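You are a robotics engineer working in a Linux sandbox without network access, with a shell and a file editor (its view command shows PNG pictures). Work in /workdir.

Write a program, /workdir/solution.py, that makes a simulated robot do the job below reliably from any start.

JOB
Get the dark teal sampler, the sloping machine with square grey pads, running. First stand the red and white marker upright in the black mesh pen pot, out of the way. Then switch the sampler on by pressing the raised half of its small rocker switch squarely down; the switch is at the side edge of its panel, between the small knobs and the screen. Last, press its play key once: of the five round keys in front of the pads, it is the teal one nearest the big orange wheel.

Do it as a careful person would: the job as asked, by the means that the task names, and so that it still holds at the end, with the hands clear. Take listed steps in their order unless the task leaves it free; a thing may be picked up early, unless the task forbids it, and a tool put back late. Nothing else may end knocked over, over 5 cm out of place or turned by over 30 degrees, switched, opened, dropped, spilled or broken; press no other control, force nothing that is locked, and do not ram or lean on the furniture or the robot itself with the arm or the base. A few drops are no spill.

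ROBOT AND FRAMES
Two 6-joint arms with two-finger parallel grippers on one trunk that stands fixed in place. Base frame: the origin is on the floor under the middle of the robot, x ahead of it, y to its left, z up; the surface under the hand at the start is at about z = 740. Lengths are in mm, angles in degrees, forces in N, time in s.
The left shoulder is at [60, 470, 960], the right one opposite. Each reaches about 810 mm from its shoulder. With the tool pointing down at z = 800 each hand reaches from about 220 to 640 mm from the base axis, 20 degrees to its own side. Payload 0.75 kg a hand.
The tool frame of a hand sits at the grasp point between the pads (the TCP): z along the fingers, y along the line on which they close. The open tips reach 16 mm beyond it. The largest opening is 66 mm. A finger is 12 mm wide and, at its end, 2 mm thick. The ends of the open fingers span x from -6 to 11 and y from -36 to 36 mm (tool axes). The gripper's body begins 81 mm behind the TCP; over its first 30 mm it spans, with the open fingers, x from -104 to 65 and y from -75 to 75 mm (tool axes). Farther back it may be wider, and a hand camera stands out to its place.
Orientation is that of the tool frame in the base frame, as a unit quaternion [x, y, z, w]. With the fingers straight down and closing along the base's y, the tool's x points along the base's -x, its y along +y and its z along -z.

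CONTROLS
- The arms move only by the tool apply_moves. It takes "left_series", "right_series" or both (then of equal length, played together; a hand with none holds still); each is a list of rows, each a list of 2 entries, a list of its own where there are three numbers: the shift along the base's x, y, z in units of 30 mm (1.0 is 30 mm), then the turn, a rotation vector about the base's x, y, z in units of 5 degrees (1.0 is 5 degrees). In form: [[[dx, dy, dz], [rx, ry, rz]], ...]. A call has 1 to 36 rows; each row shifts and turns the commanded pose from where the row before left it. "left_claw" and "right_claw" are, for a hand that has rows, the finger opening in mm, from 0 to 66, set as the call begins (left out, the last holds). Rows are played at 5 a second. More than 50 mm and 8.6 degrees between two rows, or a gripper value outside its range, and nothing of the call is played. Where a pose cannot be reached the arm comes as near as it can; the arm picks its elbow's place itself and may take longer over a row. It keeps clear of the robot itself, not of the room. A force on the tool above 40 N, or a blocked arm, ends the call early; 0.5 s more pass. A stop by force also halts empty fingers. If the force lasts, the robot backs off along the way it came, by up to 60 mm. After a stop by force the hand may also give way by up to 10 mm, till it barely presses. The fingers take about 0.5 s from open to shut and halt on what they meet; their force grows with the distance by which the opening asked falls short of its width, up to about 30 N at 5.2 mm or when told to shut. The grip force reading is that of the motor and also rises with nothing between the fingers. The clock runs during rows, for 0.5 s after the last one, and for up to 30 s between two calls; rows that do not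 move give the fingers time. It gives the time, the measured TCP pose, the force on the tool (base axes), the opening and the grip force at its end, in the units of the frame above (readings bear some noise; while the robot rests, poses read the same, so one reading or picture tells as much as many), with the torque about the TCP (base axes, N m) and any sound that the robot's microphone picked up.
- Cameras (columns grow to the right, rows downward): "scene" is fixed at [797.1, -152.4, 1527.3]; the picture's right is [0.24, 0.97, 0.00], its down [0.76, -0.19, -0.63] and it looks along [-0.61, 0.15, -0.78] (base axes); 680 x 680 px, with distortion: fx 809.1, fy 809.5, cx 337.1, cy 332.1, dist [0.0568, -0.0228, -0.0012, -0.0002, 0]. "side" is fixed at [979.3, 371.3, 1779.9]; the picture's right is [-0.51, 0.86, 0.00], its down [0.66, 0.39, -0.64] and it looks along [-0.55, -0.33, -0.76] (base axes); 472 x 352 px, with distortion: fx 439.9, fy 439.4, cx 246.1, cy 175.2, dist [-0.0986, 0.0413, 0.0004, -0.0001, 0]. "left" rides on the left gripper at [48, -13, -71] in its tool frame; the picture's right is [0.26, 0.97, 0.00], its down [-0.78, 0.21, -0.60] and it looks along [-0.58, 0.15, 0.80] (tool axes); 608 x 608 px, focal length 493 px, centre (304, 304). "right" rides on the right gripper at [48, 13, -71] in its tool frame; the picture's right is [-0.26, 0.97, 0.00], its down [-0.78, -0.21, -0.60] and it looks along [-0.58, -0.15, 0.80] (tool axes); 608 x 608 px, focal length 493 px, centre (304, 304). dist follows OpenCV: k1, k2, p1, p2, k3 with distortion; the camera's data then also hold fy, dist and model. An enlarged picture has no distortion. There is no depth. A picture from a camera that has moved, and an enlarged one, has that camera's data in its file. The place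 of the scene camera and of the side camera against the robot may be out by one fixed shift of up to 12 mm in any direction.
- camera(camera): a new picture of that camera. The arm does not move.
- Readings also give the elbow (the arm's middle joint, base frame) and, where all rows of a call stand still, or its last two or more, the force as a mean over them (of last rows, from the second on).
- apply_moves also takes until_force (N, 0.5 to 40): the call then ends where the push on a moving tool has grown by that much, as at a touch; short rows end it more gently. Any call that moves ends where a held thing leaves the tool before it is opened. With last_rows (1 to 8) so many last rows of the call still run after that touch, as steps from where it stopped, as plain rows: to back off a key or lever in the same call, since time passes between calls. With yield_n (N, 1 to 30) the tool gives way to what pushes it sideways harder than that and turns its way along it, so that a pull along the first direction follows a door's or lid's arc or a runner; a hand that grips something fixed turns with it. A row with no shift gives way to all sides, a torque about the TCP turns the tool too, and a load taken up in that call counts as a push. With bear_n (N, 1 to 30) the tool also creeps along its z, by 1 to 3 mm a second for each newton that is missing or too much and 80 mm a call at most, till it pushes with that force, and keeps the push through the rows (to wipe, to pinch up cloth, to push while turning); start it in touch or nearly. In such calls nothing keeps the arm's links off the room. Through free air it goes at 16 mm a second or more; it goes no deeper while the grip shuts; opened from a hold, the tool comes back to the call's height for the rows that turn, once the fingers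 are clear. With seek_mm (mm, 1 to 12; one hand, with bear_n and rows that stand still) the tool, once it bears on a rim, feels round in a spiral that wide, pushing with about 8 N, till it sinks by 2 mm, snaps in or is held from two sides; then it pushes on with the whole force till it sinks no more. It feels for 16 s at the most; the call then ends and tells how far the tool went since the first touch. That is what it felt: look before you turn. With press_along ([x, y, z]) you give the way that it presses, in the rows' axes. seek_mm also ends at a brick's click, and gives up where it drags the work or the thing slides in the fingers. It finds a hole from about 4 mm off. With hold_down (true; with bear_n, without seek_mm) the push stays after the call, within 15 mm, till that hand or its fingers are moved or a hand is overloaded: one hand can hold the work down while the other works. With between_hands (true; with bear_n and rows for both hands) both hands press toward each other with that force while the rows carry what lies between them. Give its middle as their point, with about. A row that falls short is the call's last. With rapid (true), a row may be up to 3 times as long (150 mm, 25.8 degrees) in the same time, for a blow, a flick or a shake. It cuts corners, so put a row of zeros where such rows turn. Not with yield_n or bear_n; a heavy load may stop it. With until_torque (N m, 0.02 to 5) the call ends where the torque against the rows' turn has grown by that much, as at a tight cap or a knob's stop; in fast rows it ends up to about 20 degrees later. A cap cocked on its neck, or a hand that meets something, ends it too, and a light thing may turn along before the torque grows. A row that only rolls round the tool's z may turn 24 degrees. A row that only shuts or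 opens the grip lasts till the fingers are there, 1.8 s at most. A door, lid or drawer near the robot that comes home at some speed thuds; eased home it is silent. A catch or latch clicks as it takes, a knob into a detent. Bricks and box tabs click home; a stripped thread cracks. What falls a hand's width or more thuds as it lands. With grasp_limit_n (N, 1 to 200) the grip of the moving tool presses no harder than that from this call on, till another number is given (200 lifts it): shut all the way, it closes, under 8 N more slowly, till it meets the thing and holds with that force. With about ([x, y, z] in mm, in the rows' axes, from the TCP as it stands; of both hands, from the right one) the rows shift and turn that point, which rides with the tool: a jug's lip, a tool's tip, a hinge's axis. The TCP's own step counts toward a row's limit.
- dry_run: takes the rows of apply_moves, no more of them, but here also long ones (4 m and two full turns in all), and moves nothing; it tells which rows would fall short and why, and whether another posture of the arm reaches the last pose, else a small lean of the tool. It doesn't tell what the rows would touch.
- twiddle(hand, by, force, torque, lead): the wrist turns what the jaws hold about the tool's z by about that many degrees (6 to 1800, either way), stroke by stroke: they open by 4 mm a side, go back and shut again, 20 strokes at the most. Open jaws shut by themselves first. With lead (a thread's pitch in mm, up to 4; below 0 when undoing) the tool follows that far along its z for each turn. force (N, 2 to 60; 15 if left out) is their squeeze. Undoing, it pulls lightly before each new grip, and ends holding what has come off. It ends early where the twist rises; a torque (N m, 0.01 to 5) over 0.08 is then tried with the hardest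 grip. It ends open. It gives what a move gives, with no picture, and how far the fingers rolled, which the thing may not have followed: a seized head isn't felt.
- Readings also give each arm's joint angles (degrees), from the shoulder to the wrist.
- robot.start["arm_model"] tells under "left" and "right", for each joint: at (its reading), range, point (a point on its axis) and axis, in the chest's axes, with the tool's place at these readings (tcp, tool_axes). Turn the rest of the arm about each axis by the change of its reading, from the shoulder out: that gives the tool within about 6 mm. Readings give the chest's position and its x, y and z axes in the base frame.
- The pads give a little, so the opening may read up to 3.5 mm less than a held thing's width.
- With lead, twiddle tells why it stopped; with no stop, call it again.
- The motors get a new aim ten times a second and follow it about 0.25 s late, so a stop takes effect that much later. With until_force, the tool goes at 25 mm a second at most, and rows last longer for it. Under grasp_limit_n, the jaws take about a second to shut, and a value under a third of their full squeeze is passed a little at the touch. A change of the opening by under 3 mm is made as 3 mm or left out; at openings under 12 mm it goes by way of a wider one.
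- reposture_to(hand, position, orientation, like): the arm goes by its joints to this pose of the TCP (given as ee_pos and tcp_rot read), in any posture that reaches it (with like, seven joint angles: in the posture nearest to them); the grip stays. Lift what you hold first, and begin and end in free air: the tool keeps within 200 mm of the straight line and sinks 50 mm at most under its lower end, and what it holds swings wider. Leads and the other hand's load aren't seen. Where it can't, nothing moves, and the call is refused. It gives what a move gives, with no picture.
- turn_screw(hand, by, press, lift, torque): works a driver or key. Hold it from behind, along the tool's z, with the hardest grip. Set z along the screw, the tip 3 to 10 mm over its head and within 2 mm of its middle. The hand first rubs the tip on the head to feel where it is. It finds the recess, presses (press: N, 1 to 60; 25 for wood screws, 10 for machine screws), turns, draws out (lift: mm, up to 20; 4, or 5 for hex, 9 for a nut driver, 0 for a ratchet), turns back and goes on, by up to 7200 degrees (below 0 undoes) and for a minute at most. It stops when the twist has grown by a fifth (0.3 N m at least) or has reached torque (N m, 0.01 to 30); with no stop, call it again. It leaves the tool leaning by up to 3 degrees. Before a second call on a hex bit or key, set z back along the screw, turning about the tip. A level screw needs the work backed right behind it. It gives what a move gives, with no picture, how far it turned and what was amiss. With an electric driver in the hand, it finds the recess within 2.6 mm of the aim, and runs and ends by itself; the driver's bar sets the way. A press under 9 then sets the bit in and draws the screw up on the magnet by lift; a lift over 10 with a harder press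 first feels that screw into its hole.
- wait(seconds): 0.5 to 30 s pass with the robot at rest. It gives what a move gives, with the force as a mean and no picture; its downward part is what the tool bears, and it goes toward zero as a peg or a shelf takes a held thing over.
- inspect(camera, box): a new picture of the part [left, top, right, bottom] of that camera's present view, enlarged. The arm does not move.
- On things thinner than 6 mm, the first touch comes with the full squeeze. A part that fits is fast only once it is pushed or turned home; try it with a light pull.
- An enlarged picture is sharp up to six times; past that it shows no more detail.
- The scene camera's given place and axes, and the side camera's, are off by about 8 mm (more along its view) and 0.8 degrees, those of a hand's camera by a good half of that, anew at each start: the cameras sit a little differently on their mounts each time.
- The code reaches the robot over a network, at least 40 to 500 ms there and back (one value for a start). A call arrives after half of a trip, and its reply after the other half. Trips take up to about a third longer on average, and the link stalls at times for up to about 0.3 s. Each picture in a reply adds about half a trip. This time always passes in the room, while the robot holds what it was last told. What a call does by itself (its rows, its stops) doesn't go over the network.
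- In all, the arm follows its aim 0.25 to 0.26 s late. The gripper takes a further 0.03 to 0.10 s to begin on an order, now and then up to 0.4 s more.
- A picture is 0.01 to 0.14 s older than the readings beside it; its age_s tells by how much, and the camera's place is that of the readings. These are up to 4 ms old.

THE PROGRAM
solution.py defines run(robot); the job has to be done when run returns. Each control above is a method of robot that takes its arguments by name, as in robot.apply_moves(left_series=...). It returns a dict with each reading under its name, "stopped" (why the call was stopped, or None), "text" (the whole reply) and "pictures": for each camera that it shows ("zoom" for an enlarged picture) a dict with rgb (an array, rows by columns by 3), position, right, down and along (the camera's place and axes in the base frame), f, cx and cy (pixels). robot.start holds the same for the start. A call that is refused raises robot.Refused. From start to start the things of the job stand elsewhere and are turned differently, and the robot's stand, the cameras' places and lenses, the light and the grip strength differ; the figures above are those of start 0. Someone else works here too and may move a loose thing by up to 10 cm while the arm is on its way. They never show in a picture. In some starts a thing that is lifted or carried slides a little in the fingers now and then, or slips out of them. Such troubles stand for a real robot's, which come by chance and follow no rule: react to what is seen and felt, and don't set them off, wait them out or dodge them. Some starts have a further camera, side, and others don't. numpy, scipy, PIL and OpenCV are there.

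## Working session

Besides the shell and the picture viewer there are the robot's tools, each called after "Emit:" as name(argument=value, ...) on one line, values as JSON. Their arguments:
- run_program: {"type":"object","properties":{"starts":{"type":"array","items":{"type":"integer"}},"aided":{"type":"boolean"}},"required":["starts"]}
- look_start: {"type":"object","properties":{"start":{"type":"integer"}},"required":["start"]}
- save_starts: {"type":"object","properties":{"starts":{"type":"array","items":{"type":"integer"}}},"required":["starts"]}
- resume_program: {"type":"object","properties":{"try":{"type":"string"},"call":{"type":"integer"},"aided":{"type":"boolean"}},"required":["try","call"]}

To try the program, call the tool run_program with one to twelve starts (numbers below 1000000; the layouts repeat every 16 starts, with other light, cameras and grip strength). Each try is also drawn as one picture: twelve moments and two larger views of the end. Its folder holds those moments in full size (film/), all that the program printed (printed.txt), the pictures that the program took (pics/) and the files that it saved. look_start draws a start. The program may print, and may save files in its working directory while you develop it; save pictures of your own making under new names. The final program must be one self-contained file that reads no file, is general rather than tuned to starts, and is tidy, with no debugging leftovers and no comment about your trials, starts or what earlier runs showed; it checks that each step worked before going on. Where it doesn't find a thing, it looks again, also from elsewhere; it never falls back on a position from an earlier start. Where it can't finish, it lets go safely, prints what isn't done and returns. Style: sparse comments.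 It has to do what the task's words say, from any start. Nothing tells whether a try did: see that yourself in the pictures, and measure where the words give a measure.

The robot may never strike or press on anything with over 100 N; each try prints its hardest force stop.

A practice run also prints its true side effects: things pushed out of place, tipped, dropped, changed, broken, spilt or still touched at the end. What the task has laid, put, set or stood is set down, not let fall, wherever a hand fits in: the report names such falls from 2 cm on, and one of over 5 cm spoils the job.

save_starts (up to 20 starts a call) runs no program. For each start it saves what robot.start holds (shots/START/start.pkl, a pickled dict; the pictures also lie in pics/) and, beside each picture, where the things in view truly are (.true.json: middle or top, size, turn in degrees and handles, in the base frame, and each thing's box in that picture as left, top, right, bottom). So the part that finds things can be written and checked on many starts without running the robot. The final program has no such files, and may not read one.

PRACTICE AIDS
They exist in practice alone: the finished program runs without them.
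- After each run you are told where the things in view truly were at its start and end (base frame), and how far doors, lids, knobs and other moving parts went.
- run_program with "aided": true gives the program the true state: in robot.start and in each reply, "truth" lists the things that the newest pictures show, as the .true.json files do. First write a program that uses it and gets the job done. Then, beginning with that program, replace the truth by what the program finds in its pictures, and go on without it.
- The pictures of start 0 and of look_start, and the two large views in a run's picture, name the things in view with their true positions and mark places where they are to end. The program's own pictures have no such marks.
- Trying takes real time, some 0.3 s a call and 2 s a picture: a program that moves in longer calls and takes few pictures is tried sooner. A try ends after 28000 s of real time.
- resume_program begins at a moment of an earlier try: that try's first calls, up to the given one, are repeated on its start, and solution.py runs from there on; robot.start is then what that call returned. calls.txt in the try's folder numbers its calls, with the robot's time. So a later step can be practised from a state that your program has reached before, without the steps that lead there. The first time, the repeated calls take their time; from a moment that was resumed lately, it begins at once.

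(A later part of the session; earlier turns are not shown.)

```bash
cd /workdir && cat src/20_panel.py src/30_things.py
```

```text
# ---------------------------------------------------------------- the sampler's panel

def bright_blobs(view):
    """Column, row and radius of each bright, convex patch that holds over several thresholds."""
    tone = cv2.GaussianBlur(view.tone, (0, 0), 0.8)
    found = []
    for level in np.arange(np.percentile(tone, 5), tone.max(), 0.07):
        for line in cv2.findContours((tone > level).astype(np.uint8), cv2.RETR_LIST, cv2.CHAIN_APPROX_NONE)[0]:
            if not 12 <= len(line) <= 700 or cv2.contourArea(line, True) > -14:
                continue
            m = cv2.moments(line)
            area = m["m00"]
            ellipse = 4 * np.pi * np.sqrt(max(m["mu20"] * m["mu02"] - m["mu11"] ** 2, 0)) / area
            whole = line.min() > 0 and (line[:, 0].max(0) < np.array(tone.shape[::-1]) - 1).all()
            if whole and area > 0.9 * ellipse and area > 0.88 * cv2.contourArea(cv2.convexHull(line)):
                found.append((m["m10"] / area, m["m01"] / area, np.sqrt(area / np.pi) + 0.5))
    found, blobs = np.array(found).reshape(-1, 3), []
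    while len(found):
        same = (np.hypot(*(found - found[-1])[:, :2].T) < 0.6 * found[:, 2]) & (found[:, 2] < 2.2 * found[-1, 2] + 2)
        if same.sum() >= 3:
            blobs.append(np.median(found[same], 0))
        found = found[~same]
    return np.array(blobs).reshape(-1, 3)


def panel_guesses(view, blobs, height):
    """Rough poses of the panel from pairs of blobs, with the controls that each one explains."""
    rays = view.rays(blobs[:, :2])
    steep = np.maximum(-rays[:, 2], 0.05)
    reach = (view.position[2] - height) / steep
    seen = (view.position + rays * reach[:, None]) @ [1, 1j, 0]
    radius = blobs[:, 2] * reach / view.f * (rays @ view.axes[:, 2]) ** 1.5 / np.sqrt(steep)
    size = CONTROLS[:, 2] * np.where(CONTROLS[:, 3] < CONTROLS[:, 2], 1.19, 1.08)
    alike = (np.abs(np.log(radius[:, None] / size)) < 0.33) & (steep[:, None] > 0.2)
    known = CONTROLS[:, :2] @ [1, 1j]
    i, j = np.nonzero(np.triu(np.abs(np.abs(seen[:, None] - seen) - 70) < 40))
    a, b = np.nonzero(np.abs(np.abs(known[:, None] - known) - 65) < 35)
    scale = (seen[j] - seen[i])[:, None] / (known[b] - known[a])
    m, n = np.nonzero(alike[i][:, a] & alike[j][:, b] & (np.abs(np.log(np.abs(scale))) < 0.2))
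    scale, middle, place = scale[m, n], (known[a] + known[b])[n] / 2, (seen[i] + seen[j])[m] / 2
    origin = place - scale * middle
    expected = scale[:, None] * known + origin[:, None]
    gap, nearest = cKDTree(np.c_[seen.real, seen.imag]).query(np.stack([expected.real, expected.imag], -1))
    slack = 5 + 0.07 * np.abs(known - middle[:, None])
    votes = alike[nearest, np.arange(len(known))] * np.clip(1 - (gap / slack) ** 2, 0, 1)
    order = np.argsort(-votes.sum(1))
    for _ in range(25):
        if not len(order):
            return
        h = order[0]
        order = order[(np.abs(origin[order] - origin[h]) > 15) | (np.abs(scale[order] - scale[h]) > 0.15)]
        turn = view.axes.T @ panel_axes(np.angle(scale[h]))
        spot = ([place[h].real, place[h].imag, height] - view.position) @ view.axes / abs(scale[h])
        yield turn, spot - turn @ [middle[h].real, middle[h].imag, 3], votes[h] > 0.2, nearest[h], alike


def match_panel(view, height):
    """The pose of the panel in the camera's axes that puts the most controls on blobs."""
    blobs = bright_blobs(view)
    if len(blobs) < 8:
        return None
    tree, best, most = cKDTree(blobs[:, :2]), None, 7
    for guess, shift, used, nearest, alike in panel_guesses(view, blobs, height):
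        turn = guess
        for slack in (7, 5, 4, 3, 2.2):
            if used.sum() < 5:
                break
            _, spin, shift = cv2.solvePnP(CONTROL_CENTRES[used], blobs[nearest[used], :2].copy(), view.lens, view.dist,
                                          rotvec(turn).reshape(3, 1), shift.reshape(3, 1).copy(), True)
            turn, shift = rot(spin), shift.ravel()
            local = CONTROL_CENTRES @ turn.T + shift
            gap, nearest = tree.query(np.nan_to_num(view.pixels(local), nan=-1e4))
            used = (gap * np.abs(local[:, 2]) / view.f < slack) & alike[nearest, np.arange(len(local))]
        if used.sum() > most and np.linalg.norm(rotvec(turn @ guess.T)) < 0.3:
            best, most = (turn, shift), used.sum()
    return best


def edge_steps(image, uv, normal, reach):
    """Offset and height of the steepest fall in brightness along each normal, within reach."""
    along = np.linspace(-1, 1, 41) * np.reshape(reach, (-1, 1)) + np.zeros((len(uv), 1))
    across = normal[:, None, ::-1] * [1.5, -1.5]
    fall = np.nan_to_num(sum(
        sign * sample(image, uv[:, None] + (along - 1.2 * sign)[..., None] * normal[:, None] + k * across)
        for sign in (1, -1) for k in (-1, 0, 1)) / 3)
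    rows, peak = np.arange(len(uv)), fall[:, 1:-1].argmax(1) + 1
    before, top, after = (fall[rows, peak + k] for k in (-1, 0, 1))
    between = np.clip(0.5 * (before - after) / np.minimum(before - 2 * top + after, -1e-6), -1, 1)
    return along[rows, peak] + between * reach / 20, np.where((top >= before) & (top >= after), top, 0)


def fit_panel(view, turn, shift):
    """The pose fitted to the outlines of the controls, and the middle of those that were seen."""
    ring = heading(np.arange(24) * np.pi / 12 + 0.13)
    half, corner, foot, top = CONTROLS[:, 2:6].T[..., None]
    points = CONTROL_CENTRES[:, None] + (half - corner)[..., None] * np.sign(ring) + corner[..., None] * ring
    points[..., 2] = np.where(((-turn.T @ shift - points) * ring).sum(-1) > 0, foot, top)
    points, tangents = points.reshape(-1, 3), np.tile(np.cross(UP, ring), (len(CONTROLS), 1))
    for reach in (2.5, 1.8, 1.2, 1.2):
        local = points @ turn.T + shift
        uv = view.pixels(local)
        normal = unit(view.pixels(local + 0.1 * tangents @ turn.T) - uv)[:, ::-1] * [-1, 1]
        span = np.clip(reach * view.f / np.maximum(local[:, 2], 1), 2.5, 30)
        offset, height = edge_steps(view.tone, uv, normal, span)
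        good = height.reshape(len(CONTROLS), -1) > 0.12
        seen = good.mean(1) > 0.45
        if seen.sum() < 8:
            return None
        good = (good & seen[:, None]).ravel()
        edge, normal, span = (uv + offset[:, None] * normal)[good], normal[good], span[good]
        for _ in range(4):
            local = points[good] @ turn.T + shift
            misfit = ((view.pixels(local) - edge) * normal).sum(1)
            slope = np.c_[normal, -(normal * local[:, :2]).sum(1) / local[:, 2]] * view.f / local[:, 2:]
            slope = np.c_[np.cross(local, slope), slope]
            weighted = slope.T / (1 + (misfit / (0.3 * span)) ** 2)
            step = np.nan_to_num(-np.linalg.solve(weighted @ slope + 1e-6 * np.eye(6), weighted @ misfit))
            turn, shift = rot(step[:3]) @ turn, rot(step[:3]) @ shift + step[3:]
    if not np.median(np.abs(misfit) / span) < 0.2:
        return None
    return turn, shift, CONTROL_CENTRES[seen].mean(0)


def find_panel(view, table):
    pose = match_panel(view, table + PANEL_HEIGHT - 6)
    return pose and fit_panel(view, *pose)


# ---------------------------------------------------------------- loose things

def table_grid(step, z):
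    x, y = np.meshgrid(np.arange(130, 760, step), np.arange(-650, 650, step), indexing="ij")
    return np.stack([x, y, np.full(x.shape, z)], -1).astype(float)


def patches(view, mask, z, step, least):
    """The mask's connected patches as points on a level plane, of at least that area."""
    grid = table_grid(step, z)
    flat = (view.at(mask, grid) > 0.5).astype(np.uint8)
    flat = cv2.morphologyEx(flat, cv2.MORPH_CLOSE, np.ones((4, 4), np.uint8), anchor=(1, 1))
    count, labels, stats, _ = cv2.connectedComponentsWithStats(flat)
    return [grid[labels == i] for i in range(1, count) if stats[i, 4] * step ** 2 >= least]


def find_marker(view, table):
    """Centre and capward direction of the marker where it lies whole in view, else None."""
    reds = [p for p in patches(view, view.red(), table + MARKER_RADIUS, 1.5, 50) if len(p) < 1100]
    best, best_misfit = None, np.inf
    for cap, tail in product(reds, reds):
        apart = cap.mean(0) - tail.mean(0)
        if len(cap) < max(1.3 * len(tail), 180) or not 85 < np.linalg.norm(apart) < 128:
            continue
        axis = unit(apart)
        across = np.cross(UP, axis)
        top, collar = np.percentile(cap @ axis, (99, 1))
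        bottom = np.percentile(tail @ axis, 2)
        centre = cap.mean(0) + axis * ((top + bottom) / 2 - cap.mean(0) @ axis)
        barrel = view.at(view.colour, centre + np.arange(-45, 10, 4)[:, None] * axis)
        lid = view.at(view.colour, cap)
        white = np.nan_to_num(barrel[:, 1] / np.nanmedian(lid[:, 1])) > 1.7
        misfit = max(abs(top - bottom - MARKER_LENGTH) / 20, abs(top - collar - 48) / 16,
                     abs(np.std(cap @ across) - 5.5) / 4)
        if white.mean() > 0.7 and misfit < min(1, best_misfit):
            best, best_misfit = (centre, axis), misfit
    return best


def cap_hints(view, table):
    """Places of red patches about as large as the marker's cap."""
    return [p.mean(0) for p in patches(view, view.red(), table + MARKER_RADIUS, 1.5, 300) if len(p) < 800]


def find_glass(view, table):
    for patch in sorted(patches(view, view.yellow(), table + 45, 3, 3500), key=len):
        spread = np.sqrt(np.linalg.eigvalsh(np.cov(patch[:, :2].T)))
        if 13 < spread[0] < 28 and spread[1] < 42:
            return patch.mean(0)
    return None


def pot_score(view, places):
    """How much a dark rim over a dark base, with see-through mesh between, shows at each place."""
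    ring = heading(np.arange(28) * np.pi / 14)
    rim = places[:, None] + (POT_HEIGHT - 1.5) * UP
    inner, wire, outer = (view.at(view.tone, rim + r * ring) for r in (33, 38.5, 44))
    base, around = (view.at(view.tone, places[:, None] + 3 * UP + r * ring) for r in (27, 44))
    edge = np.nan_to_num(np.clip(outer - wire, -0.3, 0.4)).mean(1) / 0.4
    mesh = np.nan_to_num(np.clip(np.minimum(inner, outer) - wire, 0, 0.25)).mean(1) / 0.25
    dark = np.nan_to_num(np.clip(around - base, -0.3, 0.5)).mean(1) / 0.5
    return np.cbrt(edge.clip(0) * mesh * dark.clip(0))


def find_pot(view, table, near=None, within=130):
    """Foot of the pot's axis and the score of that place."""
    places = table_grid(4, table).reshape(-1, 3)
    if near is not None:
        places = places[np.linalg.norm((places - near)[:, :2], axis=1) < within]
    places = places[view.at(view.tone, places) < np.percentile(view.tone, 85) - 0.3]
    if not len(places):
        return None, 0.0
    rough = places[np.argsort(-pot_score(view, places))[:40]]
    fine = np.array([(x, y, 0) for x in range(-3, 4) for y in range(-3, 4)])
    places = (rough[:, None] + fine).reshape(-1, 3)
    score = pot_score(view, places)
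    return places[score.argmax()], float(score.max())
```

```bash
cd /workdir && cat src/40_arm.py src/50_job.py
```

```text
# ---------------------------------------------------------------- desk and arms

class Desk:
    """What is known of the sampler and of the tall things near it."""

    def __init__(self):
        self.table = TABLE_GUESS
        self.origin = self.axes = self.yaw = self.pot = None
        self.glasses = []

    def set_sampler(self, origin, yaw):
        self.origin, self.yaw, self.axes = origin, yaw, panel_axes(yaw)
        self.table = origin[2] - PANEL_HEIGHT

    def on_panel(self, point):
        return self.origin + self.axes @ point

    def room(self, points):
        """The least gap between these points and anything solid."""
        height = points[:, 2] - self.table
        gaps = [height, np.maximum(points[:, 0] - STAND_FRONT, points[:, 2] - STAND_TOP)]
        cylinders = [(glass, GLASS_RADIUS + 15, GLASS_HEIGHT) for glass in self.glasses]
        if self.pot is not None:
            cylinders.append((self.pot, POT_RADIUS, POT_HEIGHT))
        for foot, radius, top in cylinders:
            gaps.append(np.maximum(np.linalg.norm((points - foot)[:, :2], axis=1) - radius, height - top))
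        if self.origin is not None:
            local = (points - self.origin) @ self.axes
            for low, high, rise in SAMPLER_SOLIDS:
                sheared = local - rise * local[:, :1] * UP
                gaps.append(np.maximum(low - local, sheared - high).max(1))
        return np.min(gaps)


def both_fingers(points, opening):
    points = points + [0, opening / 2, 0]
    return np.r_[points, points * [1, -1, 1]]


def between(start, end, step):
    """Evenly spaced points after start and up to end, no coordinate changing by more than step."""
    return np.linspace(start, end, 1 + max(1, int(np.ceil(np.max(np.abs(end - start) / step)))))[1:]


class Arm:
    """One arm and its camera. Postures are true joint angles: the readings plus their offsets."""

    LEVERS = np.array([600, 600, 450, 200, 250, 150])
    ERROR_SPREAD = np.r_[[2.5 * DEG] * 6, [0.7 * DEG] * 3, [5.0] * 3]

    def __init__(self, robot, side, desk):
        self.robot, self.side, self.desk = robot, side, desk
        start = robot.start
        model, view = start["arm_model"][side], View(start["pictures"][side])
        chest, trunk = np.array(start["chest position"]), np.transpose(start["chest axes"])
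        self.jointed = [low < high for low, high in model["range"]]
        self.zero, self.limits = (np.array(model[key])[self.jointed] * DEG for key in ("at", "range"))
        self.spins = unit(np.array(model["axis"])[self.jointed] @ trunk.T)
        self.pivots = np.array(model["point"])[self.jointed] @ trunk.T + chest
        self.shoulder = self.pivots[1]
        position = chest + trunk @ model["tcp"]
        axes = Rotation.from_matrix(trunk @ np.transpose(model["tool_axes"])).as_matrix()
        self.tool = position, axes
        self.mount = (view.position - position) @ axes, axes.T @ view.axes
        self.errors = np.zeros(12)  # joint offsets, then the turn and shift of the camera
        self.sightings, self.finger_marks = [], None
        self.read, self.aim, self.anchored = self.zero, self.zero, False
        self.claw = self.opening = start[side + "_opening"]
        self.clicks = 0
        # Per joint, the aim leads the reading by a sag and by friction in the sense of its last move.
        self.lag = np.array([(0, 0.17), (-1.7, 1.3), (-0.3, 0.4), (0, 0.15), (0, 0.17), (0, 0.18)]) * DEG
        self.doubt = np.array([np.diag([0.5, 0.25]) ** 2 * band ** 2 for band in self.lag[:, 1]])
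        self.sense = np.zeros(6)

    @property
    def posture(self):
        return self.read + self.errors[:6]

    def chain(self, q):
        """Position and axes of the tool, and each joint's point and axis."""
        turn, shift, pivots, spins = np.eye(3), np.zeros(3), [], []
        for pivot, spin, angle in zip(self.pivots, self.spins, q - self.zero):
            pivots.append(turn @ pivot + shift)
            spins.append(turn @ spin)
            turn = turn @ rot(spin * angle)
            shift = pivots[-1] - turn @ pivot
        return turn @ self.tool[0] + shift, turn @ self.tool[1], np.array(pivots), np.array(spins)

    def pose(self, q=None):
        return self.chain(self.posture if q is None else q)[:2]

    def invert(self, position, axes, q):
        for _ in range(40):
            at, turned, pivots, spins = self.chain(q)
            miss = np.r_[position - at, 200 * rotvec(axes @ turned.T)]
            if miss @ miss < 1e-4:
                return q
            slope = np.c_[np.cross(spins, at - pivots), 200 * spins]
            step = np.linalg.solve(slope @ slope.T + 2 * np.eye(6), slope @ miss)
            q = q + step * min(1, 0.4 / np.abs(step).max())
        return None

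    def solve(self, position, axes):
        """The elbow-up posture for a pose, if it keeps off the joints' limits and straight positions."""
        wrist = position + axes @ self.tool[1].T @ (self.pivots[4] - self.tool[0])
        longest = np.linalg.norm(self.pivots[2] - self.shoulder) + np.linalg.norm(self.pivots[4] - self.pivots[2])
        q = self.invert(position, axes, self.zero) if np.linalg.norm(wrist - self.shoulder) < longest else None
        if q is None:
            return None
        if np.sin(q[4]) < 0:
            q = q * [1, 1, 1, 1, -1, 1] + [0, 0, 0, np.pi, 0, np.pi]
        q = (q + np.pi) % (2 * np.pi) - np.pi
        low, high = self.limits.T + [[5 * DEG], [-5 * DEG]] + self.errors[:6]
        return q if (q > low).all() and (q < high).all() and q[2] > 32 * DEG and q[4] > 14 * DEG else None

    def clearance(self, q, opening, extra=np.zeros((0, 3))):
        """The hand's least gap to the desk and to its own arm; the fingertips count only as extra points."""
        position, axes, pivots, _ = self.chain(q)
        local = np.r_[HAND, both_fingers(FINGER_SHANK, opening), extra]
        points = position + local @ axes.T
        column = np.linalg.norm((points - self.shoulder)[:, :2], axis=1).min() - 130
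        front, back = points[local[:, 2] > -134] - pivots[4], unit(pivots[2] - pivots[4])
        forearm = front - np.maximum(front @ back, 0)[:, None] * back
        return min(self.desk.room(points), column, 3 * (np.linalg.norm(forearm, axis=1).min() - 35))

    def route(self, start, goal, opening, load=np.zeros((0, 3))):
        """Gap and postures of a way between two postures, lifted at the shoulder as far as needed."""
        extra = np.r_[both_fingers(FINGER_TIP, opening), load]
        enough = min(30, *(self.clearance(q, opening, extra) - 3 for q in (start, goal)))
        best = -np.inf, None
        for lift in np.outer([0, 4, 8, 14, 22, 32], [0, -DEG, 0, 0, 0, 0]):
            corners = [start, start + lift, goal + lift, goal] if lift.any() else [start, goal]
            path = np.concatenate([between(a, b, np.minimum(26 / self.LEVERS, 5.5 * DEG))
                                   for a, b in zip(corners, corners[1:])])
            gap = min(self.clearance(q, opening, extra) for q in path)
            best = max(best, (gap, path), key=lambda way: way[0])
            if gap >= enough:
                break
        return best

    def take(self, reply):
        """Keep the readings of a reply, and tell why the call was stopped, if it was."""
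        rough = np.array(reply[self.side + "_joint angles"])[self.jointed] * DEG
        axes = Rotation.from_quat(reply[self.side + "_tcp_rot"]).as_matrix()
        fine = self.invert(np.array(reply[self.side + "_ee_pos"]), axes, rough)
        self.read = rough if fine is None else fine
        self.opening = reply[self.side + "_opening"]
        self.clicks += sum(line.count("click") for line in reply["text"].splitlines() if line.startswith("heard"))
        return reply["stopped"]

    def play(self, rows, **options):
        return self.take(self.robot.apply_moves(**{self.side + "_series": rows, self.side + "_claw": self.claw}, **options))

    def grip(self, opening):
        self.claw = float(opening)
        self.play([[[0, 0, 0], [0, 0, 0]]] * 4)

    def anchor(self):
        """Rows only shift the commanded pose, so in free air set it to a known one."""
        position, axes = self.pose(self.read + self.lags(self.read, 0))
        like = np.zeros(len(self.jointed))
        like[self.jointed] = self.read / DEG
        aim = self.read + self.lags(self.read, 0)
        try:
            stopped = self.take(self.robot.reposture_to(hand=self.side, position=position.tolist(), like=like.tolist(),
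                                                        orientation=Rotation.from_matrix(axes).as_quat().tolist()))
        except self.robot.Refused:
            return
        self.aim, self.sense, self.anchored = aim, np.zeros(6), not stopped

    def lag_weights(self, q, sense):
        """The shoulder's sag and friction grow with the reach."""
        load = np.ones(6)
        load[1] = np.linalg.norm((self.chain(q)[2][4] - self.shoulder)[:2]) / 600
        return np.c_[load, load * sense]

    def lags(self, q, sense):
        return (self.lag * self.lag_weights(q, sense)).sum(1)

    def learn_lag(self, moved):
        for j, weights in enumerate(self.lag_weights(self.read, self.sense)):
            size = self.lag[j, 1]
            self.doubt[j] += np.diag([0.3, 0.1]) ** 2 * size ** 2 * min(0.15 + moved / 150, 1.5)
            if abs(self.sense[j]) == 1:
                spread = self.doubt[j] @ weights
                gain = spread / (weights @ spread + (0.05 * size + 0.12 * DEG) ** 2)
                self.lag[j] += gain * (self.aim[j] - self.read[j] - weights @ self.lag[j])
                self.lag[j, 1] = max(self.lag[j, 1], 0.08 * DEG)
                self.doubt[j] -= np.outer(gain, spread)

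    def follow(self, path, free=True, **options):
        """Play a list of postures and tell why it was stopped, if it was. Free moves refine the lag."""
        aims, before, last = [self.aim], self.read, self.posture
        for q in path:
            self.sense, last = np.clip(self.sense + (q - last) / (0.15 * DEG), -1, 1), q
            aim = q - self.errors[:6] + self.lags(q, self.sense)
            (p, a), (p_next, a_next) = self.pose(aims[-1]), self.pose(aim)
            parts = max(np.linalg.norm(p_next - p) / 42, np.linalg.norm(rotvec(a_next @ a.T)) / (7.5 * DEG))
            aims += list(np.linspace(aims[-1], aim, 2 + int(parts))[1:])
        aims.append(aims[-1])
        poses = [self.pose(aim) for aim in aims]
        rows = [[((p_next - p) / 30).tolist(), (rotvec(a_next @ a.T) / (5 * DEG)).tolist()]
                for (p, a), (p_next, a_next) in zip(poses, poses[1:])]
        for first in range(0, len(rows), 36):
            stopped = self.play(rows[first:first + 36], **options)
            if stopped:
                # A stop leaves the aim on the path, about as far along as the tool has got.
                played = aims[first:first + 37]
                passed = np.concatenate([np.linspace(a, b, 12) for a, b in zip(played, played[1:])])
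                self.aim = passed[np.linalg.norm((passed - self.read) * self.LEVERS, axis=1).argmin()]
                self.anchored = False
                return stopped
        self.aim = aims[-1]
        if free and self.anchored:
            self.learn_lag(np.abs(self.read - before) @ self.LEVERS)
        return None

    def travel(self, goal, load=np.zeros((0, 3))):
        for _ in range(4):
            if not self.anchored:
                self.anchor()
            gap, path = self.route(self.posture, goal, self.claw, load)
            if gap < 0:
                raise Unfinished(f"the {self.side} arm has no free way")
            stopped = self.follow(path)
            if not stopped or (len(load) and self.opening < 12):
                return
        raise Unfinished(f"the {self.side} arm is held up: {stopped}")

    def line(self, position, axes, step=15, **options):
        """Move the tool straight to a pose."""
        path, (start, turned) = [self.posture], self.pose()
        turn = rotvec(axes @ turned.T)
        count = 1 + int(max(np.linalg.norm(position - start) / step, np.linalg.norm(turn) / (4 * DEG)))
        for part in np.arange(1, count + 1) / count:
            path.append(self.invert(start + part * (position - start), rot(part * turn) @ turned, path[-1]))
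            if path[-1] is None:
                raise Unfinished(f"the {self.side} arm cannot reach so far")
        return self.follow(path[1:], **options)

    def settle(self, position, axes, slack, along=UP):
        """Repeat a straight move till the tool is within the slack across and along a direction."""
        for _ in range(7):
            self.line(position, axes)
            miss = self.pose()[0] - position
            if np.linalg.norm(np.cross(miss, along)) < slack[0] and abs(miss @ along) < slack[1]:
                return True
        return False

    def park(self):
        place = self.shoulder * [1, 0.95, 1] + [270, 0, 125]
        if np.linalg.norm(self.pose()[0] - place) > 70:
            self.travel(self.solve(place, frame(-UP, self.shoulder - place)))

    def camera(self, read, errors):
        position, axes = self.pose(read + errors[:6])
        return position + axes @ (self.mount[0] + errors[9:]), axes @ rot(errors[6:9]) @ self.mount[1]

    def look(self):
        """A picture from the hand, with the camera's place put right."""
        view = View(self.robot.camera(camera=self.side)["pictures"][self.side])
        axes = view.axes @ self.mount[1].T
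        read = self.invert(view.position - axes @ self.mount[0], axes, self.read)
        self.read = self.read if read is None else read
        view.position, view.axes = self.camera(self.read, self.errors)
        return view

    def viewpoints(self, target, distance):
        """Postures that show the target between the open fingers, each with its line of sight."""
        out = unit((target - self.shoulder) * [1, 1, 0])
        found = []
        for tilt, swing, roll in product((-25, 0, 20, 40, 58), (-22, 0, 22), range(-160, 161, 40)):
            axes = rot(np.cross(out, UP) * tilt * DEG) @ rot(out * swing * DEG) @ frame(-UP, -out) @ rot(roll * DEG * UP)
            sight = axes @ self.mount[1] @ unit([0, -0.17, 1])
            q = self.solve(target - distance * sight - axes @ self.mount[0], axes) if sight[2] < -0.5 else None
            if q is not None and q[2] > 40 * DEG and self.clearance(q, WIDE, both_fingers(FINGER_TIP, WIDE)) > 45:
                found.append((q, sight))
        return found

    def look_at(self, target, distance, seen_from=()):
        """Look steeply at a target, from a posture unlike those given; None if there is none."""
        def cost(viewpoint):
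            q, sight = viewpoint
            novelty = min([np.linalg.norm((q - other) * [1, 1.5, 1, 1.5, 1.5, 0.5]) for other in seen_from] + [1.6])
            return np.arccos(-sight[2]) + 0.15 * np.abs(q - self.posture).max() - novelty

        viewpoints = self.viewpoints(target, distance) or self.viewpoints(target, distance + 90)
        if not viewpoints:
            return None
        self.claw = WIDE
        self.travel(min(viewpoints, key=cost)[0])
        return self.look()

    def in_camera(self, points, errors):
        """Tool points in the camera's axes."""
        return (points - self.mount[0] - errors[9:]) @ rot(errors[6:9]) @ self.mount[1]

    def mark_fingers(self, view):
        """Find the outlines of the open fingertips against a bright ground."""
        part = np.linspace(0.1, 0.9, 9)[:, None]
        way = np.repeat(FINGER_EDGES[:, 1] - FINGER_EDGES[:, 0], 9, 0)
        line = np.repeat(FINGER_EDGES[:, 0], 9, 0) + np.tile(part, (3, 1)) * way
        points, ahead, inside = (both_fingers(p, self.opening) for p in (line, line + 0.01 * way, 0 * line + [2, 4, -4]))
        uv, ahead, inside = (view.pixels(self.in_camera(p, self.errors)) for p in (points, ahead, inside))
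        normal = unit(ahead - uv)[:, ::-1] * [1, -1]
        normal *= np.sign(((inside - uv) * normal).sum(1))[:, None]
        shifts = np.array(list(product(range(-90, 91, 2), repeat=2)))
        for finger in np.split(np.arange(len(uv)), 2):
            outer, inner = (sample(view.tone, uv[finger] + shifts[:, None] + d * normal[finger]) for d in (-4, 4))
            uv[finger] += shifts[np.nan_to_num(outer - inner).clip(-0.2, 0.6).sum(1).argmax()]
        offset, height = edge_steps(view.tone, uv, normal, 7)
        good = height > 0.25
        if good.reshape(6, 9).sum(1).min() >= 5:
            self.finger_marks = points[good], view.rays(uv + offset[:, None] * normal)[good] @ view.axes, normal[good]

    def misfits(self, errors, origin, yaw):
        """How badly these errors and this sampler pose explain all that the camera has seen."""
        parts = [errors / self.ERROR_SPREAD]
        if self.finger_marks:
            points, rays, normal = self.finger_marks
            local = self.in_camera(points, errors)
            parts.append(250 * ((local / local[:, 2:] - rays / rays[:, 2:])[:, :2] * normal).sum(1))
        for read, turn, shift, middle in self.sightings:
            position, axes = self.camera(read, errors)
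            local = turn @ middle + shift
            parts.append((position + axes @ local - origin - panel_axes(yaw) @ middle) / (0.002 * np.linalg.norm(local)))
            parts.append(rotvec(axes @ turn @ panel_axes(yaw).T) / (0.2 * DEG))
        return np.concatenate(parts)


# ---------------------------------------------------------------- the job

class Job:
    def __init__(self, robot):
        self.robot, self.desk = robot, Desk()
        self.arms = [Arm(robot, side, self.desk) for side in ("left", "right")]
        self.fixed = [name for name in robot.start["pictures"] if name not in ("left", "right")]

    def fixed_view(self, name):
        return View(self.robot.camera(camera=name)["pictures"][name])

    def lookouts(self):
        """Ever more views of the desk: from the fixed cameras, then from each hand high above it."""
        for arm in self.arms:
            arm.park()
        for name in self.fixed:
            yield self.fixed_view(name)

    def find_sampler(self):
        first = (View(self.robot.start["pictures"][name]) for name in self.fixed + ["right", "left"])
        for view in chain(first, self.lookouts()):
            found = find_panel(view, self.desk.table)
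            if found:
                axes, origin = view.axes @ found[0], view.position + view.axes @ found[1]
                origin += (origin - view.position) * (TABLE_GUESS + PANEL_HEIGHT - origin[2]) / (origin - view.position)[2]
                self.desk.set_sampler(origin, np.arctan2(axes[1, 0], axes[0, 0]))
                return
        raise Unfinished("the sampler was not found")

    def refit(self):
        """Fit the errors of both arms and the sampler's pose to all sightings."""
        arms = [arm for arm in self.arms if arm.sightings]

        def misfits(x):
            parts = [arm.misfits(errors, x[:3], x[3]) for arm, errors in zip(arms, x[4:].reshape(-1, 12))]
            return np.r_[np.concatenate(parts), (x[2] - PANEL_HEIGHT - TABLE_GUESS) / 10]

        guess = np.concatenate([self.desk.origin, [self.desk.yaw]] + [arm.errors for arm in arms])
        scale = np.concatenate([[10, 10, 10, DEG]] + [arm.ERROR_SPREAD for arm in arms])
        x = least_squares(misfits, guess, x_scale=scale, loss="soft_l1", f_scale=2, max_nfev=40).x
        self.desk.set_sampler(x[:3], x[3])
        for arm, errors in zip(arms, x[4:].reshape(-1, 12)):
            arm.errors = errors

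    def sight_panel(self, arm, view):
        """Add a hand's view of the panel to the calibration, if it shows the panel where it can be."""
        found = view and find_panel(view, self.desk.table)
        if not found:
            return False
        turn, shift, middle = found
        miss = np.linalg.norm(view.position + view.axes @ (turn @ middle + shift) - self.desk.on_panel(middle))
        if miss > (15 if len(arm.sightings) > 3 else 110):
            return False
        arm.sightings.append((arm.read, *found))
        self.refit()
        return True

    def use(self, arm):
        """Make way for an arm, and calibrate it if that is still to do."""
        for other in self.arms:
            if other is not arm:
                other.park()
        if not arm.sightings:
            self.sight_panel(arm, arm.look())
        tried = [sighting[0] for sighting in arm.sightings]
        while len(arm.sightings) < 4:
            if len(tried) > 9:
                raise Unfinished(f"the {arm.side} camera does not get the sampler's panel in view")
            self.sight_panel(arm, arm.look_at(self.desk.on_panel(PANEL_MIDDLE), 290, tried))
            tried.append(arm.posture)
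        for spot in product((330, 390), (-170, 0, -300, 120)):
            if arm.finger_marks:
                return
            view = arm.look_at(np.r_[spot, self.desk.table], 220)
            if view:
                arm.mark_fingers(view)
                self.refit()
        if not arm.finger_marks:
            raise Unfinished(f"the {arm.side} camera does not make out its fingertips")

    def press_plan(self, point, arms):
        """Arm, tool axes, opening and touching point for the most upright press that clears the panel.

        The fingers are shut, or open so that one presses and the other stands beyond the side cheek.
        """
        normal, target = self.desk.axes[:, 2], self.desk.on_panel(point)
        best, least = None, np.inf
        for tilt, arm, swing, roll, finger in product(range(0, 46, 3), arms, (0, 15, -15, 30, -30, 40, -40),
                                                      (0, 25, -25, 50, -50), (0, 1, -1)):
            cost = tilt + 10 * abs(finger) + 0.03 * (abs(swing) + abs(roll)) + 3 * (arm.finger_marks is None)
            if cost >= least:
                continue
            out = rot(swing * DEG * UP) @ unit((target - arm.shoulder) * [1, 1, 0])
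            axes = frame(rot(np.cross(out, UP) * tilt * DEG) @ -normal, -out) @ rot(roll * DEG * UP)
            tip = FINGER_TIP.mean(0) * [1, finger, 1] + [0, finger * WIDE / 2, 0]
            tip += np.clip(-normal @ axes / 0.4, -1, 1) * [4.8, 1.1 if finger else 2.2, 0]
            opening, pressed = WIDE * abs(finger), target - 3 * normal - axes @ tip
            q = arm.solve(pressed, axes)
            if q is None or arm.solve(pressed + 50 * normal, axes) is None:
                continue
            idle = (FINGER_TIP + [0, WIDE / 2, 0]) * [1, -finger, 1] if finger else np.zeros((0, 3))
            gap = arm.clearance(q, opening, idle)
            cost += 1.5 * max(10 - gap, 0)
            if gap > 3 and cost < least:
                best, least = (arm, axes, opening, tip), cost
        if best is None:
            raise Unfinished("no hand can get at it")
        return best
```

```bash
cd /workdir && for f in dev/spy.py dev/e1.py dev/fake.py /tmp/f.py dev/lg.py dev/t2.py dev/cam.py dev/truth.py dev/montage.py; do echo "#### $f"; cat $f; done
```

```text
#### dev/spy.py


import pickle as _pickle, time as _time, traceback as _tb
np.set_printoptions(suppress=True, precision=1, linewidth=200)
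class Spy:
    echo = False
    def __init__(s, robot):
        s._r = robot; s.start = robot.start; s.Refused = robot.Refused; s.log = []; s.clock = 0; s.last = robot.start
        s._keep('start', {}, robot.start)
    def _keep(s, name, args, d):
        e = dict(d)
        if 'pictures' in e:
            e['pictures'] = {c: dict(p, rgb=cv2.imencode('.png', np.asarray(p['rgb']))[1]) for c, p in e['pictures'].items()}
        s.log.append((name, args, e))
        if 'clock' in d: s.clock = d['clock']
        if 'left_ee_pos' in d: s.last = d
        if 'truth' in d: s.truth = d['truth']
    def __getattr__(s, name):
        f = getattr(s._r, name)
        def g(**args):
            d = f(**args); s._keep(name, args, d)
            if name == 'apply_moves':
                extra = [l for l in d['text'].split('\n') if not l.startswith(('left', 'right', 'chest', 'clock'))]
                if extra: say('reply', [x[:130] for x in extra])
            return d
        return g
    def save(s): _pickle.dump(s.log, open('log.pkl', 'wb'))
SPY = None
NOTES = []
def say(*a):
    NOTES.append(' '.join(str(x) for x in ('#%d' % len(SPY.log), 't=%.0f' % SPY.clock) + a))
    if getattr(SPY, 'echo', False): print(NOTES[-1])
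def wrap(cls, name, after):
    f = getattr(cls, name)
    def g(self, *a, **k):
        r = f(self, *a, **k); after(self, r, *a, **k); return r
    setattr(cls, name, g)
def _refit(j, r):
    for a in j.arms:
        if a.sightings:
            m = a.misfits(a.errors, j.desk.origin, j.desk.yaw); n = 6 * len(a.sightings)
            say('fit', a.side, len(a.sightings), 'dq', a.errors[:6] / DEG, 'mnt', a.errors[6:9] / DEG, a.errors[9:], 'org', j.desk.origin, '%.1f' % (j.desk.yaw / DEG),
                'res', np.abs(m[-n:]).reshape(-1, 6).max(1), 'fing %.2f' % (np.sqrt((m[12:-n] ** 2).mean()) if a.finger_marks else -1))
wrap(Job, 'refit', _refit)
wrap(Job, 'sight_panel', lambda j, r, a, v: r or say('NO PANEL', a.side))
wrap(Arm, 'mark_fingers', lambda a, r, v: say('fingers', a.side, a.finger_marks and len(a.finger_marks[0])))
wrap(Arm, 'line', lambda a, r, p, R, *x, **k: say('line', a.side[0], p, 'miss', a.pose()[0] - p, rotvec(a.pose()[1] @ R.T) / DEG, 'F', SPY.last[a.side + '_force'], 'op', a.opening, r or ''))
wrap(Arm, 'travel', lambda a, r, q, *x, **k: say('travel', a.side[0], q / DEG, 'at', a.pose()[0], 'miss', a.pose()[0] - a.pose(q)[0], 'band', (a.lag[:, 1] / DEG * 10).round(), 'bias', (a.lag[:, 0] / DEG * 10).round()))
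def _fol(a, r, path, *x, **k):
    SPY.log[-1][2]['arm'] = dict(side=a.side, aim=a.aim.copy(), read=a.read.copy(), sense=a.sense.copy(), stopped=r, free=k.get('free', True))
wrap(Arm, 'follow', _fol)
_run = run
def run(robot):
    global SPY
    SPY = robot if isinstance(robot, Spy) else Spy(robot)
    t0 = _time.process_time()
    try:
        _run(SPY)
    except Exception:
        print(_tb.format_exc()); say(_tb.format_exc())
    finally:
        print('calls', len(SPY.log), 'pics', sum(n in ('camera', 'inspect') for n, a, e in SPY.log), 'cpu %.0f' % (_time.process_time() - t0))
        if not getattr(SPY, 'echo', False):
            SPY.save(); open('notes.txt', 'w').write('\n'.join(NOTES) + '\n')
#### dev/e1.py


def run(robot):
    job = Job(robot)
    job.find_sampler()
    for point, depth in ((ROCKER, 3),):
        arm, axes, tip = next(job.press_plans(point))
        other = [a for a in job.arms if a is not arm][0]
        job.use(other)
        job.use(arm)
        axes, tip = next(p[1:] for p in job.press_plans(point) if p[0] is arm)
        say('plan', arm.side, np.degrees(np.arccos(-axes[2, 2])), tip)
        at = lambda h: job.desk.on_panel(point + h * UP) - axes @ tip
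        n = job.desk.axes[:, 2]
        arm.claw = 0
        arm.travel(arm.solve(at(55), axes))
        T = job.desk.on_panel(point + 20 * UP)
        V = other.viewpoints(T, 380)
        other.travel(min(V, key=lambda v: np.linalg.norm(other.pose(v[0])[0] - other.shoulder) - 400 * v[1][2])[0])
        def shot():
            v = other.look(); u = v.project(T); say('obs', v.position, v.axes.ravel() * 1000, u)
            robot.inspect(camera=other.side, box=[int(u[0] - 60), int(u[1] - 60), int(u[0] + 60), int(u[1] + 60)])
            robot.camera(camera='side')
        arm.settle(at(20), axes, (1.5, 4), n); shot()
        arm.settle(at(8), axes, (1.0, 2), n); shot()
        for h in range(5, -14, -3):
            arm.line(at(h), axes, free=h > 2)
            say('tip in panel', (arm.pose()[0] + arm.pose()[1] @ tip - job.desk.origin) @ job.desk.axes, arm.sounds)
            if arm.sounds: break
        shot()
        arm.line(at(50), axes)
        other.look()
#### dev/fake.py
# kinematic stand-in: catches plain bugs before a real run
import sys,pickle; sys.path.insert(0,'/workdir/dev')
import numpy as np
from cam import load
G={}; exec(open('/workdir/solution.py').read(),G); globals().update({k:v for k,v in G.items() if not k.startswith('__')})
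class R:
    class Refused(Exception): pass
r=R(); r.start=load(int(sys.argv[1]))
G['SPY']=Spy(r); G['SPY'].echo=True
job=Job(r); job.find_sampler(); print(job.desk.origin,job.desk.yaw/DEG)
import time
for p in(ROCKER,PLAY_KEY):
    t=time.time(); arm,axes,tip=next(job.press_plans(p)); q=arm.solve(job.desk.on_panel(p)-axes@tip,axes); print(arm.side,q/DEG,np.arccos(-axes[2,2])/DEG,tip,arm.clearance(q,0),time.time()-t)
for arm in job.arms:
    t=time.time(); V=arm.viewpoints(job.desk.on_panel(PANEL_MIDDLE),290); print(arm.side,len(V),time.time()-t,[round(np.arccos(-s[2])/DEG) for q,s in V])
    place = arm.shoulder * [1, 0.95, 1] + [270, 0, 125]; q=arm.solve(place, frame(-UP, arm.shoulder - place)); print(q/DEG, arm.route(arm.posture,q,66)[0],arm.clearance(q,66))
#### /tmp/f.py
exec(open('/workdir/dev/fake.py').read().split('import time')[0]); import time
d=job.desk
for sw,yaw in(((568,17),25),((618,17),25),((568,-33),25),((618,-33),25),((618,67),25),((484,-389),-20),((568,67),25)):
  d.set_sampler(np.array([*sw,818.]),yaw*DEG)
  for p,arms in((ROCKER,job.arms[:1]),(ROCKER,job.arms[1:]),(PLAY_KEY,job.arms)):
    t=time.time()
    try: arm,axes,op,tip=job.press_plan(p,arms)
    except Unfinished: print(sw,'none'); continue
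    q=arm.solve(d.on_panel(p-3*UP)-axes@tip,axes); z=axes[:,2]@d.axes
    print(sw,arm.side,(q/DEG).round(),'tilt %.0f az %.0f'%(np.arccos(-z[2])/DEG,np.arctan2(z[1],z[0])/DEG),op,tip,'%.1f %.1fs'%(arm.clearance(q,op),time.time()-t))
#### dev/lg.py
import sys,pickle,glob; sys.path.insert(0,'/workdir/dev')
for f in sorted(glob.glob('/workdir/src/*.py')): exec(open(f).read())
np.set_printoptions(suppress=True,precision=2,linewidth=220)
def loadlog(run):
    L=pickle.load(open(f'/workdir/runs/{run}/log.pkl','rb'))
    for n,a,e in L:
        for p in e.get('pictures',{}).values(): p['rgb']=cv2.imdecode(p['rgb'],1)
    return L
class Stub:
    def __init__(s,L): s.start=L[0][2]
def arms(L):
    d=Desk(); return {h:Arm(Stub(L),h,d) for h in('left','right')}
def torque(a,e):
    p,R,P,S=a.chain(e['arm']['read']); h=a.side
    return np.cross(S,p-P)@np.array(e[h+'_force'])/1000+S@np.array(e[h+'_moment'])
#### dev/t2.py
import sys,time; sys.path.insert(0,'/workdir/dev')
exec(open('/workdir/src/10_base.py').read()+open('/workdir/src/30_things.py').read())
from truth import truth
from cam import load
np.set_printoptions(suppress=True,precision=0)
S=list(range(32))+[36,52,68,84]
TT={}
for s in S: TT.setdefault(s%16,{}).update(truth(s))
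t0=time.time()
for s in S:
    d=load(s); T=TT[s%16]; out=f'{s:2d}'
    for c in('scene','side','left','right'):
        v=View(d['pictures'][c]); m=find_marker(v,740); p,sc=find_pot(v,740); g=find_glass(v,740)
        G=T.get('drinking glass',{}).get('centre')
        if not G: 
            sw=np.array(T['sampler power switch']['centre']); G=sw+(rot(-UP*np.pi/4) if s%16==4 else np.eye(3))@[-102,219,0]
        e=lambda a,b:'%3.0f'%np.linalg.norm((a-b)[:2])
        out+=' | '+('M'+e(m[0],T['marker pen']['centre'])+'/%3.0f'%((np.degrees(np.arctan2(m[1][1],m[1][0]))-T['marker pen']['yaw']+180)%360-180) if m else '  h%d    '%len(cap_hints(v,740)))
        out+=' P'+(e(p,T['pen pot']['centre']) if p is not None else '  -')+' %.2f'%sc+(' G'+e(g,G) if g is not None else '     ')
    print(out)
print(time.time()-t0)
#### dev/cam.py
import numpy as np,cv2,pickle,json
def K(p): return np.array([[p['f'],0,p['cx']],[0,p.get('fy',p['f']),p['cy']],[0,0,1.]])
def Rw(p):
    R=np.array([p['right'],p['down'],p['along']],float).T
    u,_,v=np.linalg.svd(R); return u@v
def proj(p,X):
    X=np.atleast_2d(np.asarray(X,float)); c=(X-np.array(p['position']))@Rw(p)
    return cv2.projectPoints(c,np.zeros(3),np.zeros(3),K(p),np.array(p.get('dist',np.zeros(5)),float))[0].reshape(-1,2)
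def ray(p,uv):
    uv=np.asarray(uv,float).reshape(-1,1,2)
    n=cv2.undistortPoints(uv,K(p),np.array(p.get('dist',np.zeros(5)),float)).reshape(-1,2)
    d=np.c_[n,np.ones(len(n))]@Rw(p).T
    return d/np.linalg.norm(d,axis=1)[:,None]
def onz(p,uv,z):
    d=ray(p,uv);o=np.array(p['position']);return o+d*((z-o[2])/d[:,2])[:,None]
def ortho(p,z,x0=0,x1=900,y0=-650,y1=650,s=1.0):
    xs=np.arange(x1,x0,-1/s);ys=np.arange(y1,y0,-1/s)
    X,Y=np.meshgrid(xs,ys,indexing='ij')
    P=np.stack([X,Y,np.full_like(X,z)],-1).reshape(-1,3)
    c=(P-np.array(p['position']))@Rw(p)
    n=c[:,:2]/c[:,2:]
    k=np.array(p.get('dist',np.zeros(5)));r2=(n**2).sum(1)
    m=n*(1+k[0]*r2+k[1]*r2**2)[:,None]
    uv=m*[p['f'],p.get('fy',p['f'])]+[p['cx'],p['cy']]
    uv[(c[:,2]<=0)|(r2>1.2)]=-10
    uv=uv.reshape(X.shape+(2,)).astype(np.float32)
    return cv2.remap(p['rgb'],uv[...,0],uv[...,1],cv2.INTER_LINEAR)
def load(s): return pickle.load(open(f'/workdir/shots/{s}/start.pkl','rb'))
def bgr(im,g=1.0):
    im=np.ascontiguousarray(im[:,:,::-1])
    return (255*(im/255.)**g).astype(np.uint8) if g!=1 else im
#### dev/truth.py
import json,glob,pickle,numpy as np
def truth(s):
    T={}
    for f in glob.glob(f'/workdir/shots/{s}/pics/*.true.json'):
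        for t in json.load(open(f))['things']:
            n=t['name']+('_top' if 'top' in t else '')
            T[n]=t
    return T
if __name__=='__main__':
    names=set()
    for s in range(16):
        T=truth(s); names|=set(T)
        d=pickle.load(open(f'shots/{s}/start.pkl','rb'))
        m=T.get('marker pen');p=T.get('pen pot');sw=T.get('sampler power switch');k=T.get('sampler play key');w=T.get('sampler tempo wheel')
        print(s,'M',m and (m['centre'],m['yaw'],m['size']),'P',p and (p['centre'],p['size']))
        print('    SW',sw and (sw['centre'],sw['handles'],sw['axis'],sw['now']),'K',k and (k['handles'],k['axis']),'W',w and w['handles'])
        print('    L',d['left_ee_pos'],d['left_opening'],'R',d['right_ee_pos'],d['right_opening'],d['chest position'],d['arm_model']['left']['point'][1])
    print(names)
#### dev/montage.py
import pickle,sys,cv2,numpy as np
def mont(ims,cols,size=None):
    if size: ims=[cv2.resize(i,size,interpolation=cv2.INTER_AREA) for i in ims]
    h=max(i.shape[0] for i in ims);w=max(i.shape[1] for i in ims)
    rows=(len(ims)+cols-1)//cols
    out=np.zeros((rows*h,cols*w,3),np.uint8)
    for k,i in enumerate(ims):
        out[(k//cols)*h:(k//cols)*h+i.shape[0],(k%cols)*w:(k%cols)*w+i.shape[1]]=i
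    return out
if __name__=='__main__':
    for cam in ['scene','left','right','side']:
        for g in range(2):
            ims=[]
            for s in range(g*8,g*8+8):
                d=pickle.load(open(f'shots/{s}/start.pkl','rb'))
                if cam not in d['pictures']: print(s,'no',cam); continue
                im=np.ascontiguousarray(d['pictures'][cam]['rgb'][:,:,::-1])
                print(s,cam,im.shape,d['pictures'][cam]['position'],d['pictures'][cam]['along'],d['pictures'][cam]['f'])
                cv2.putText(im,str(s),(10,40),0,1.2,(0,255,0),2)
                ims.append(im)
            cv2.imwrite(f'view/m_{cam}_{g}.png',mont(ims,4,(500,500)))
```

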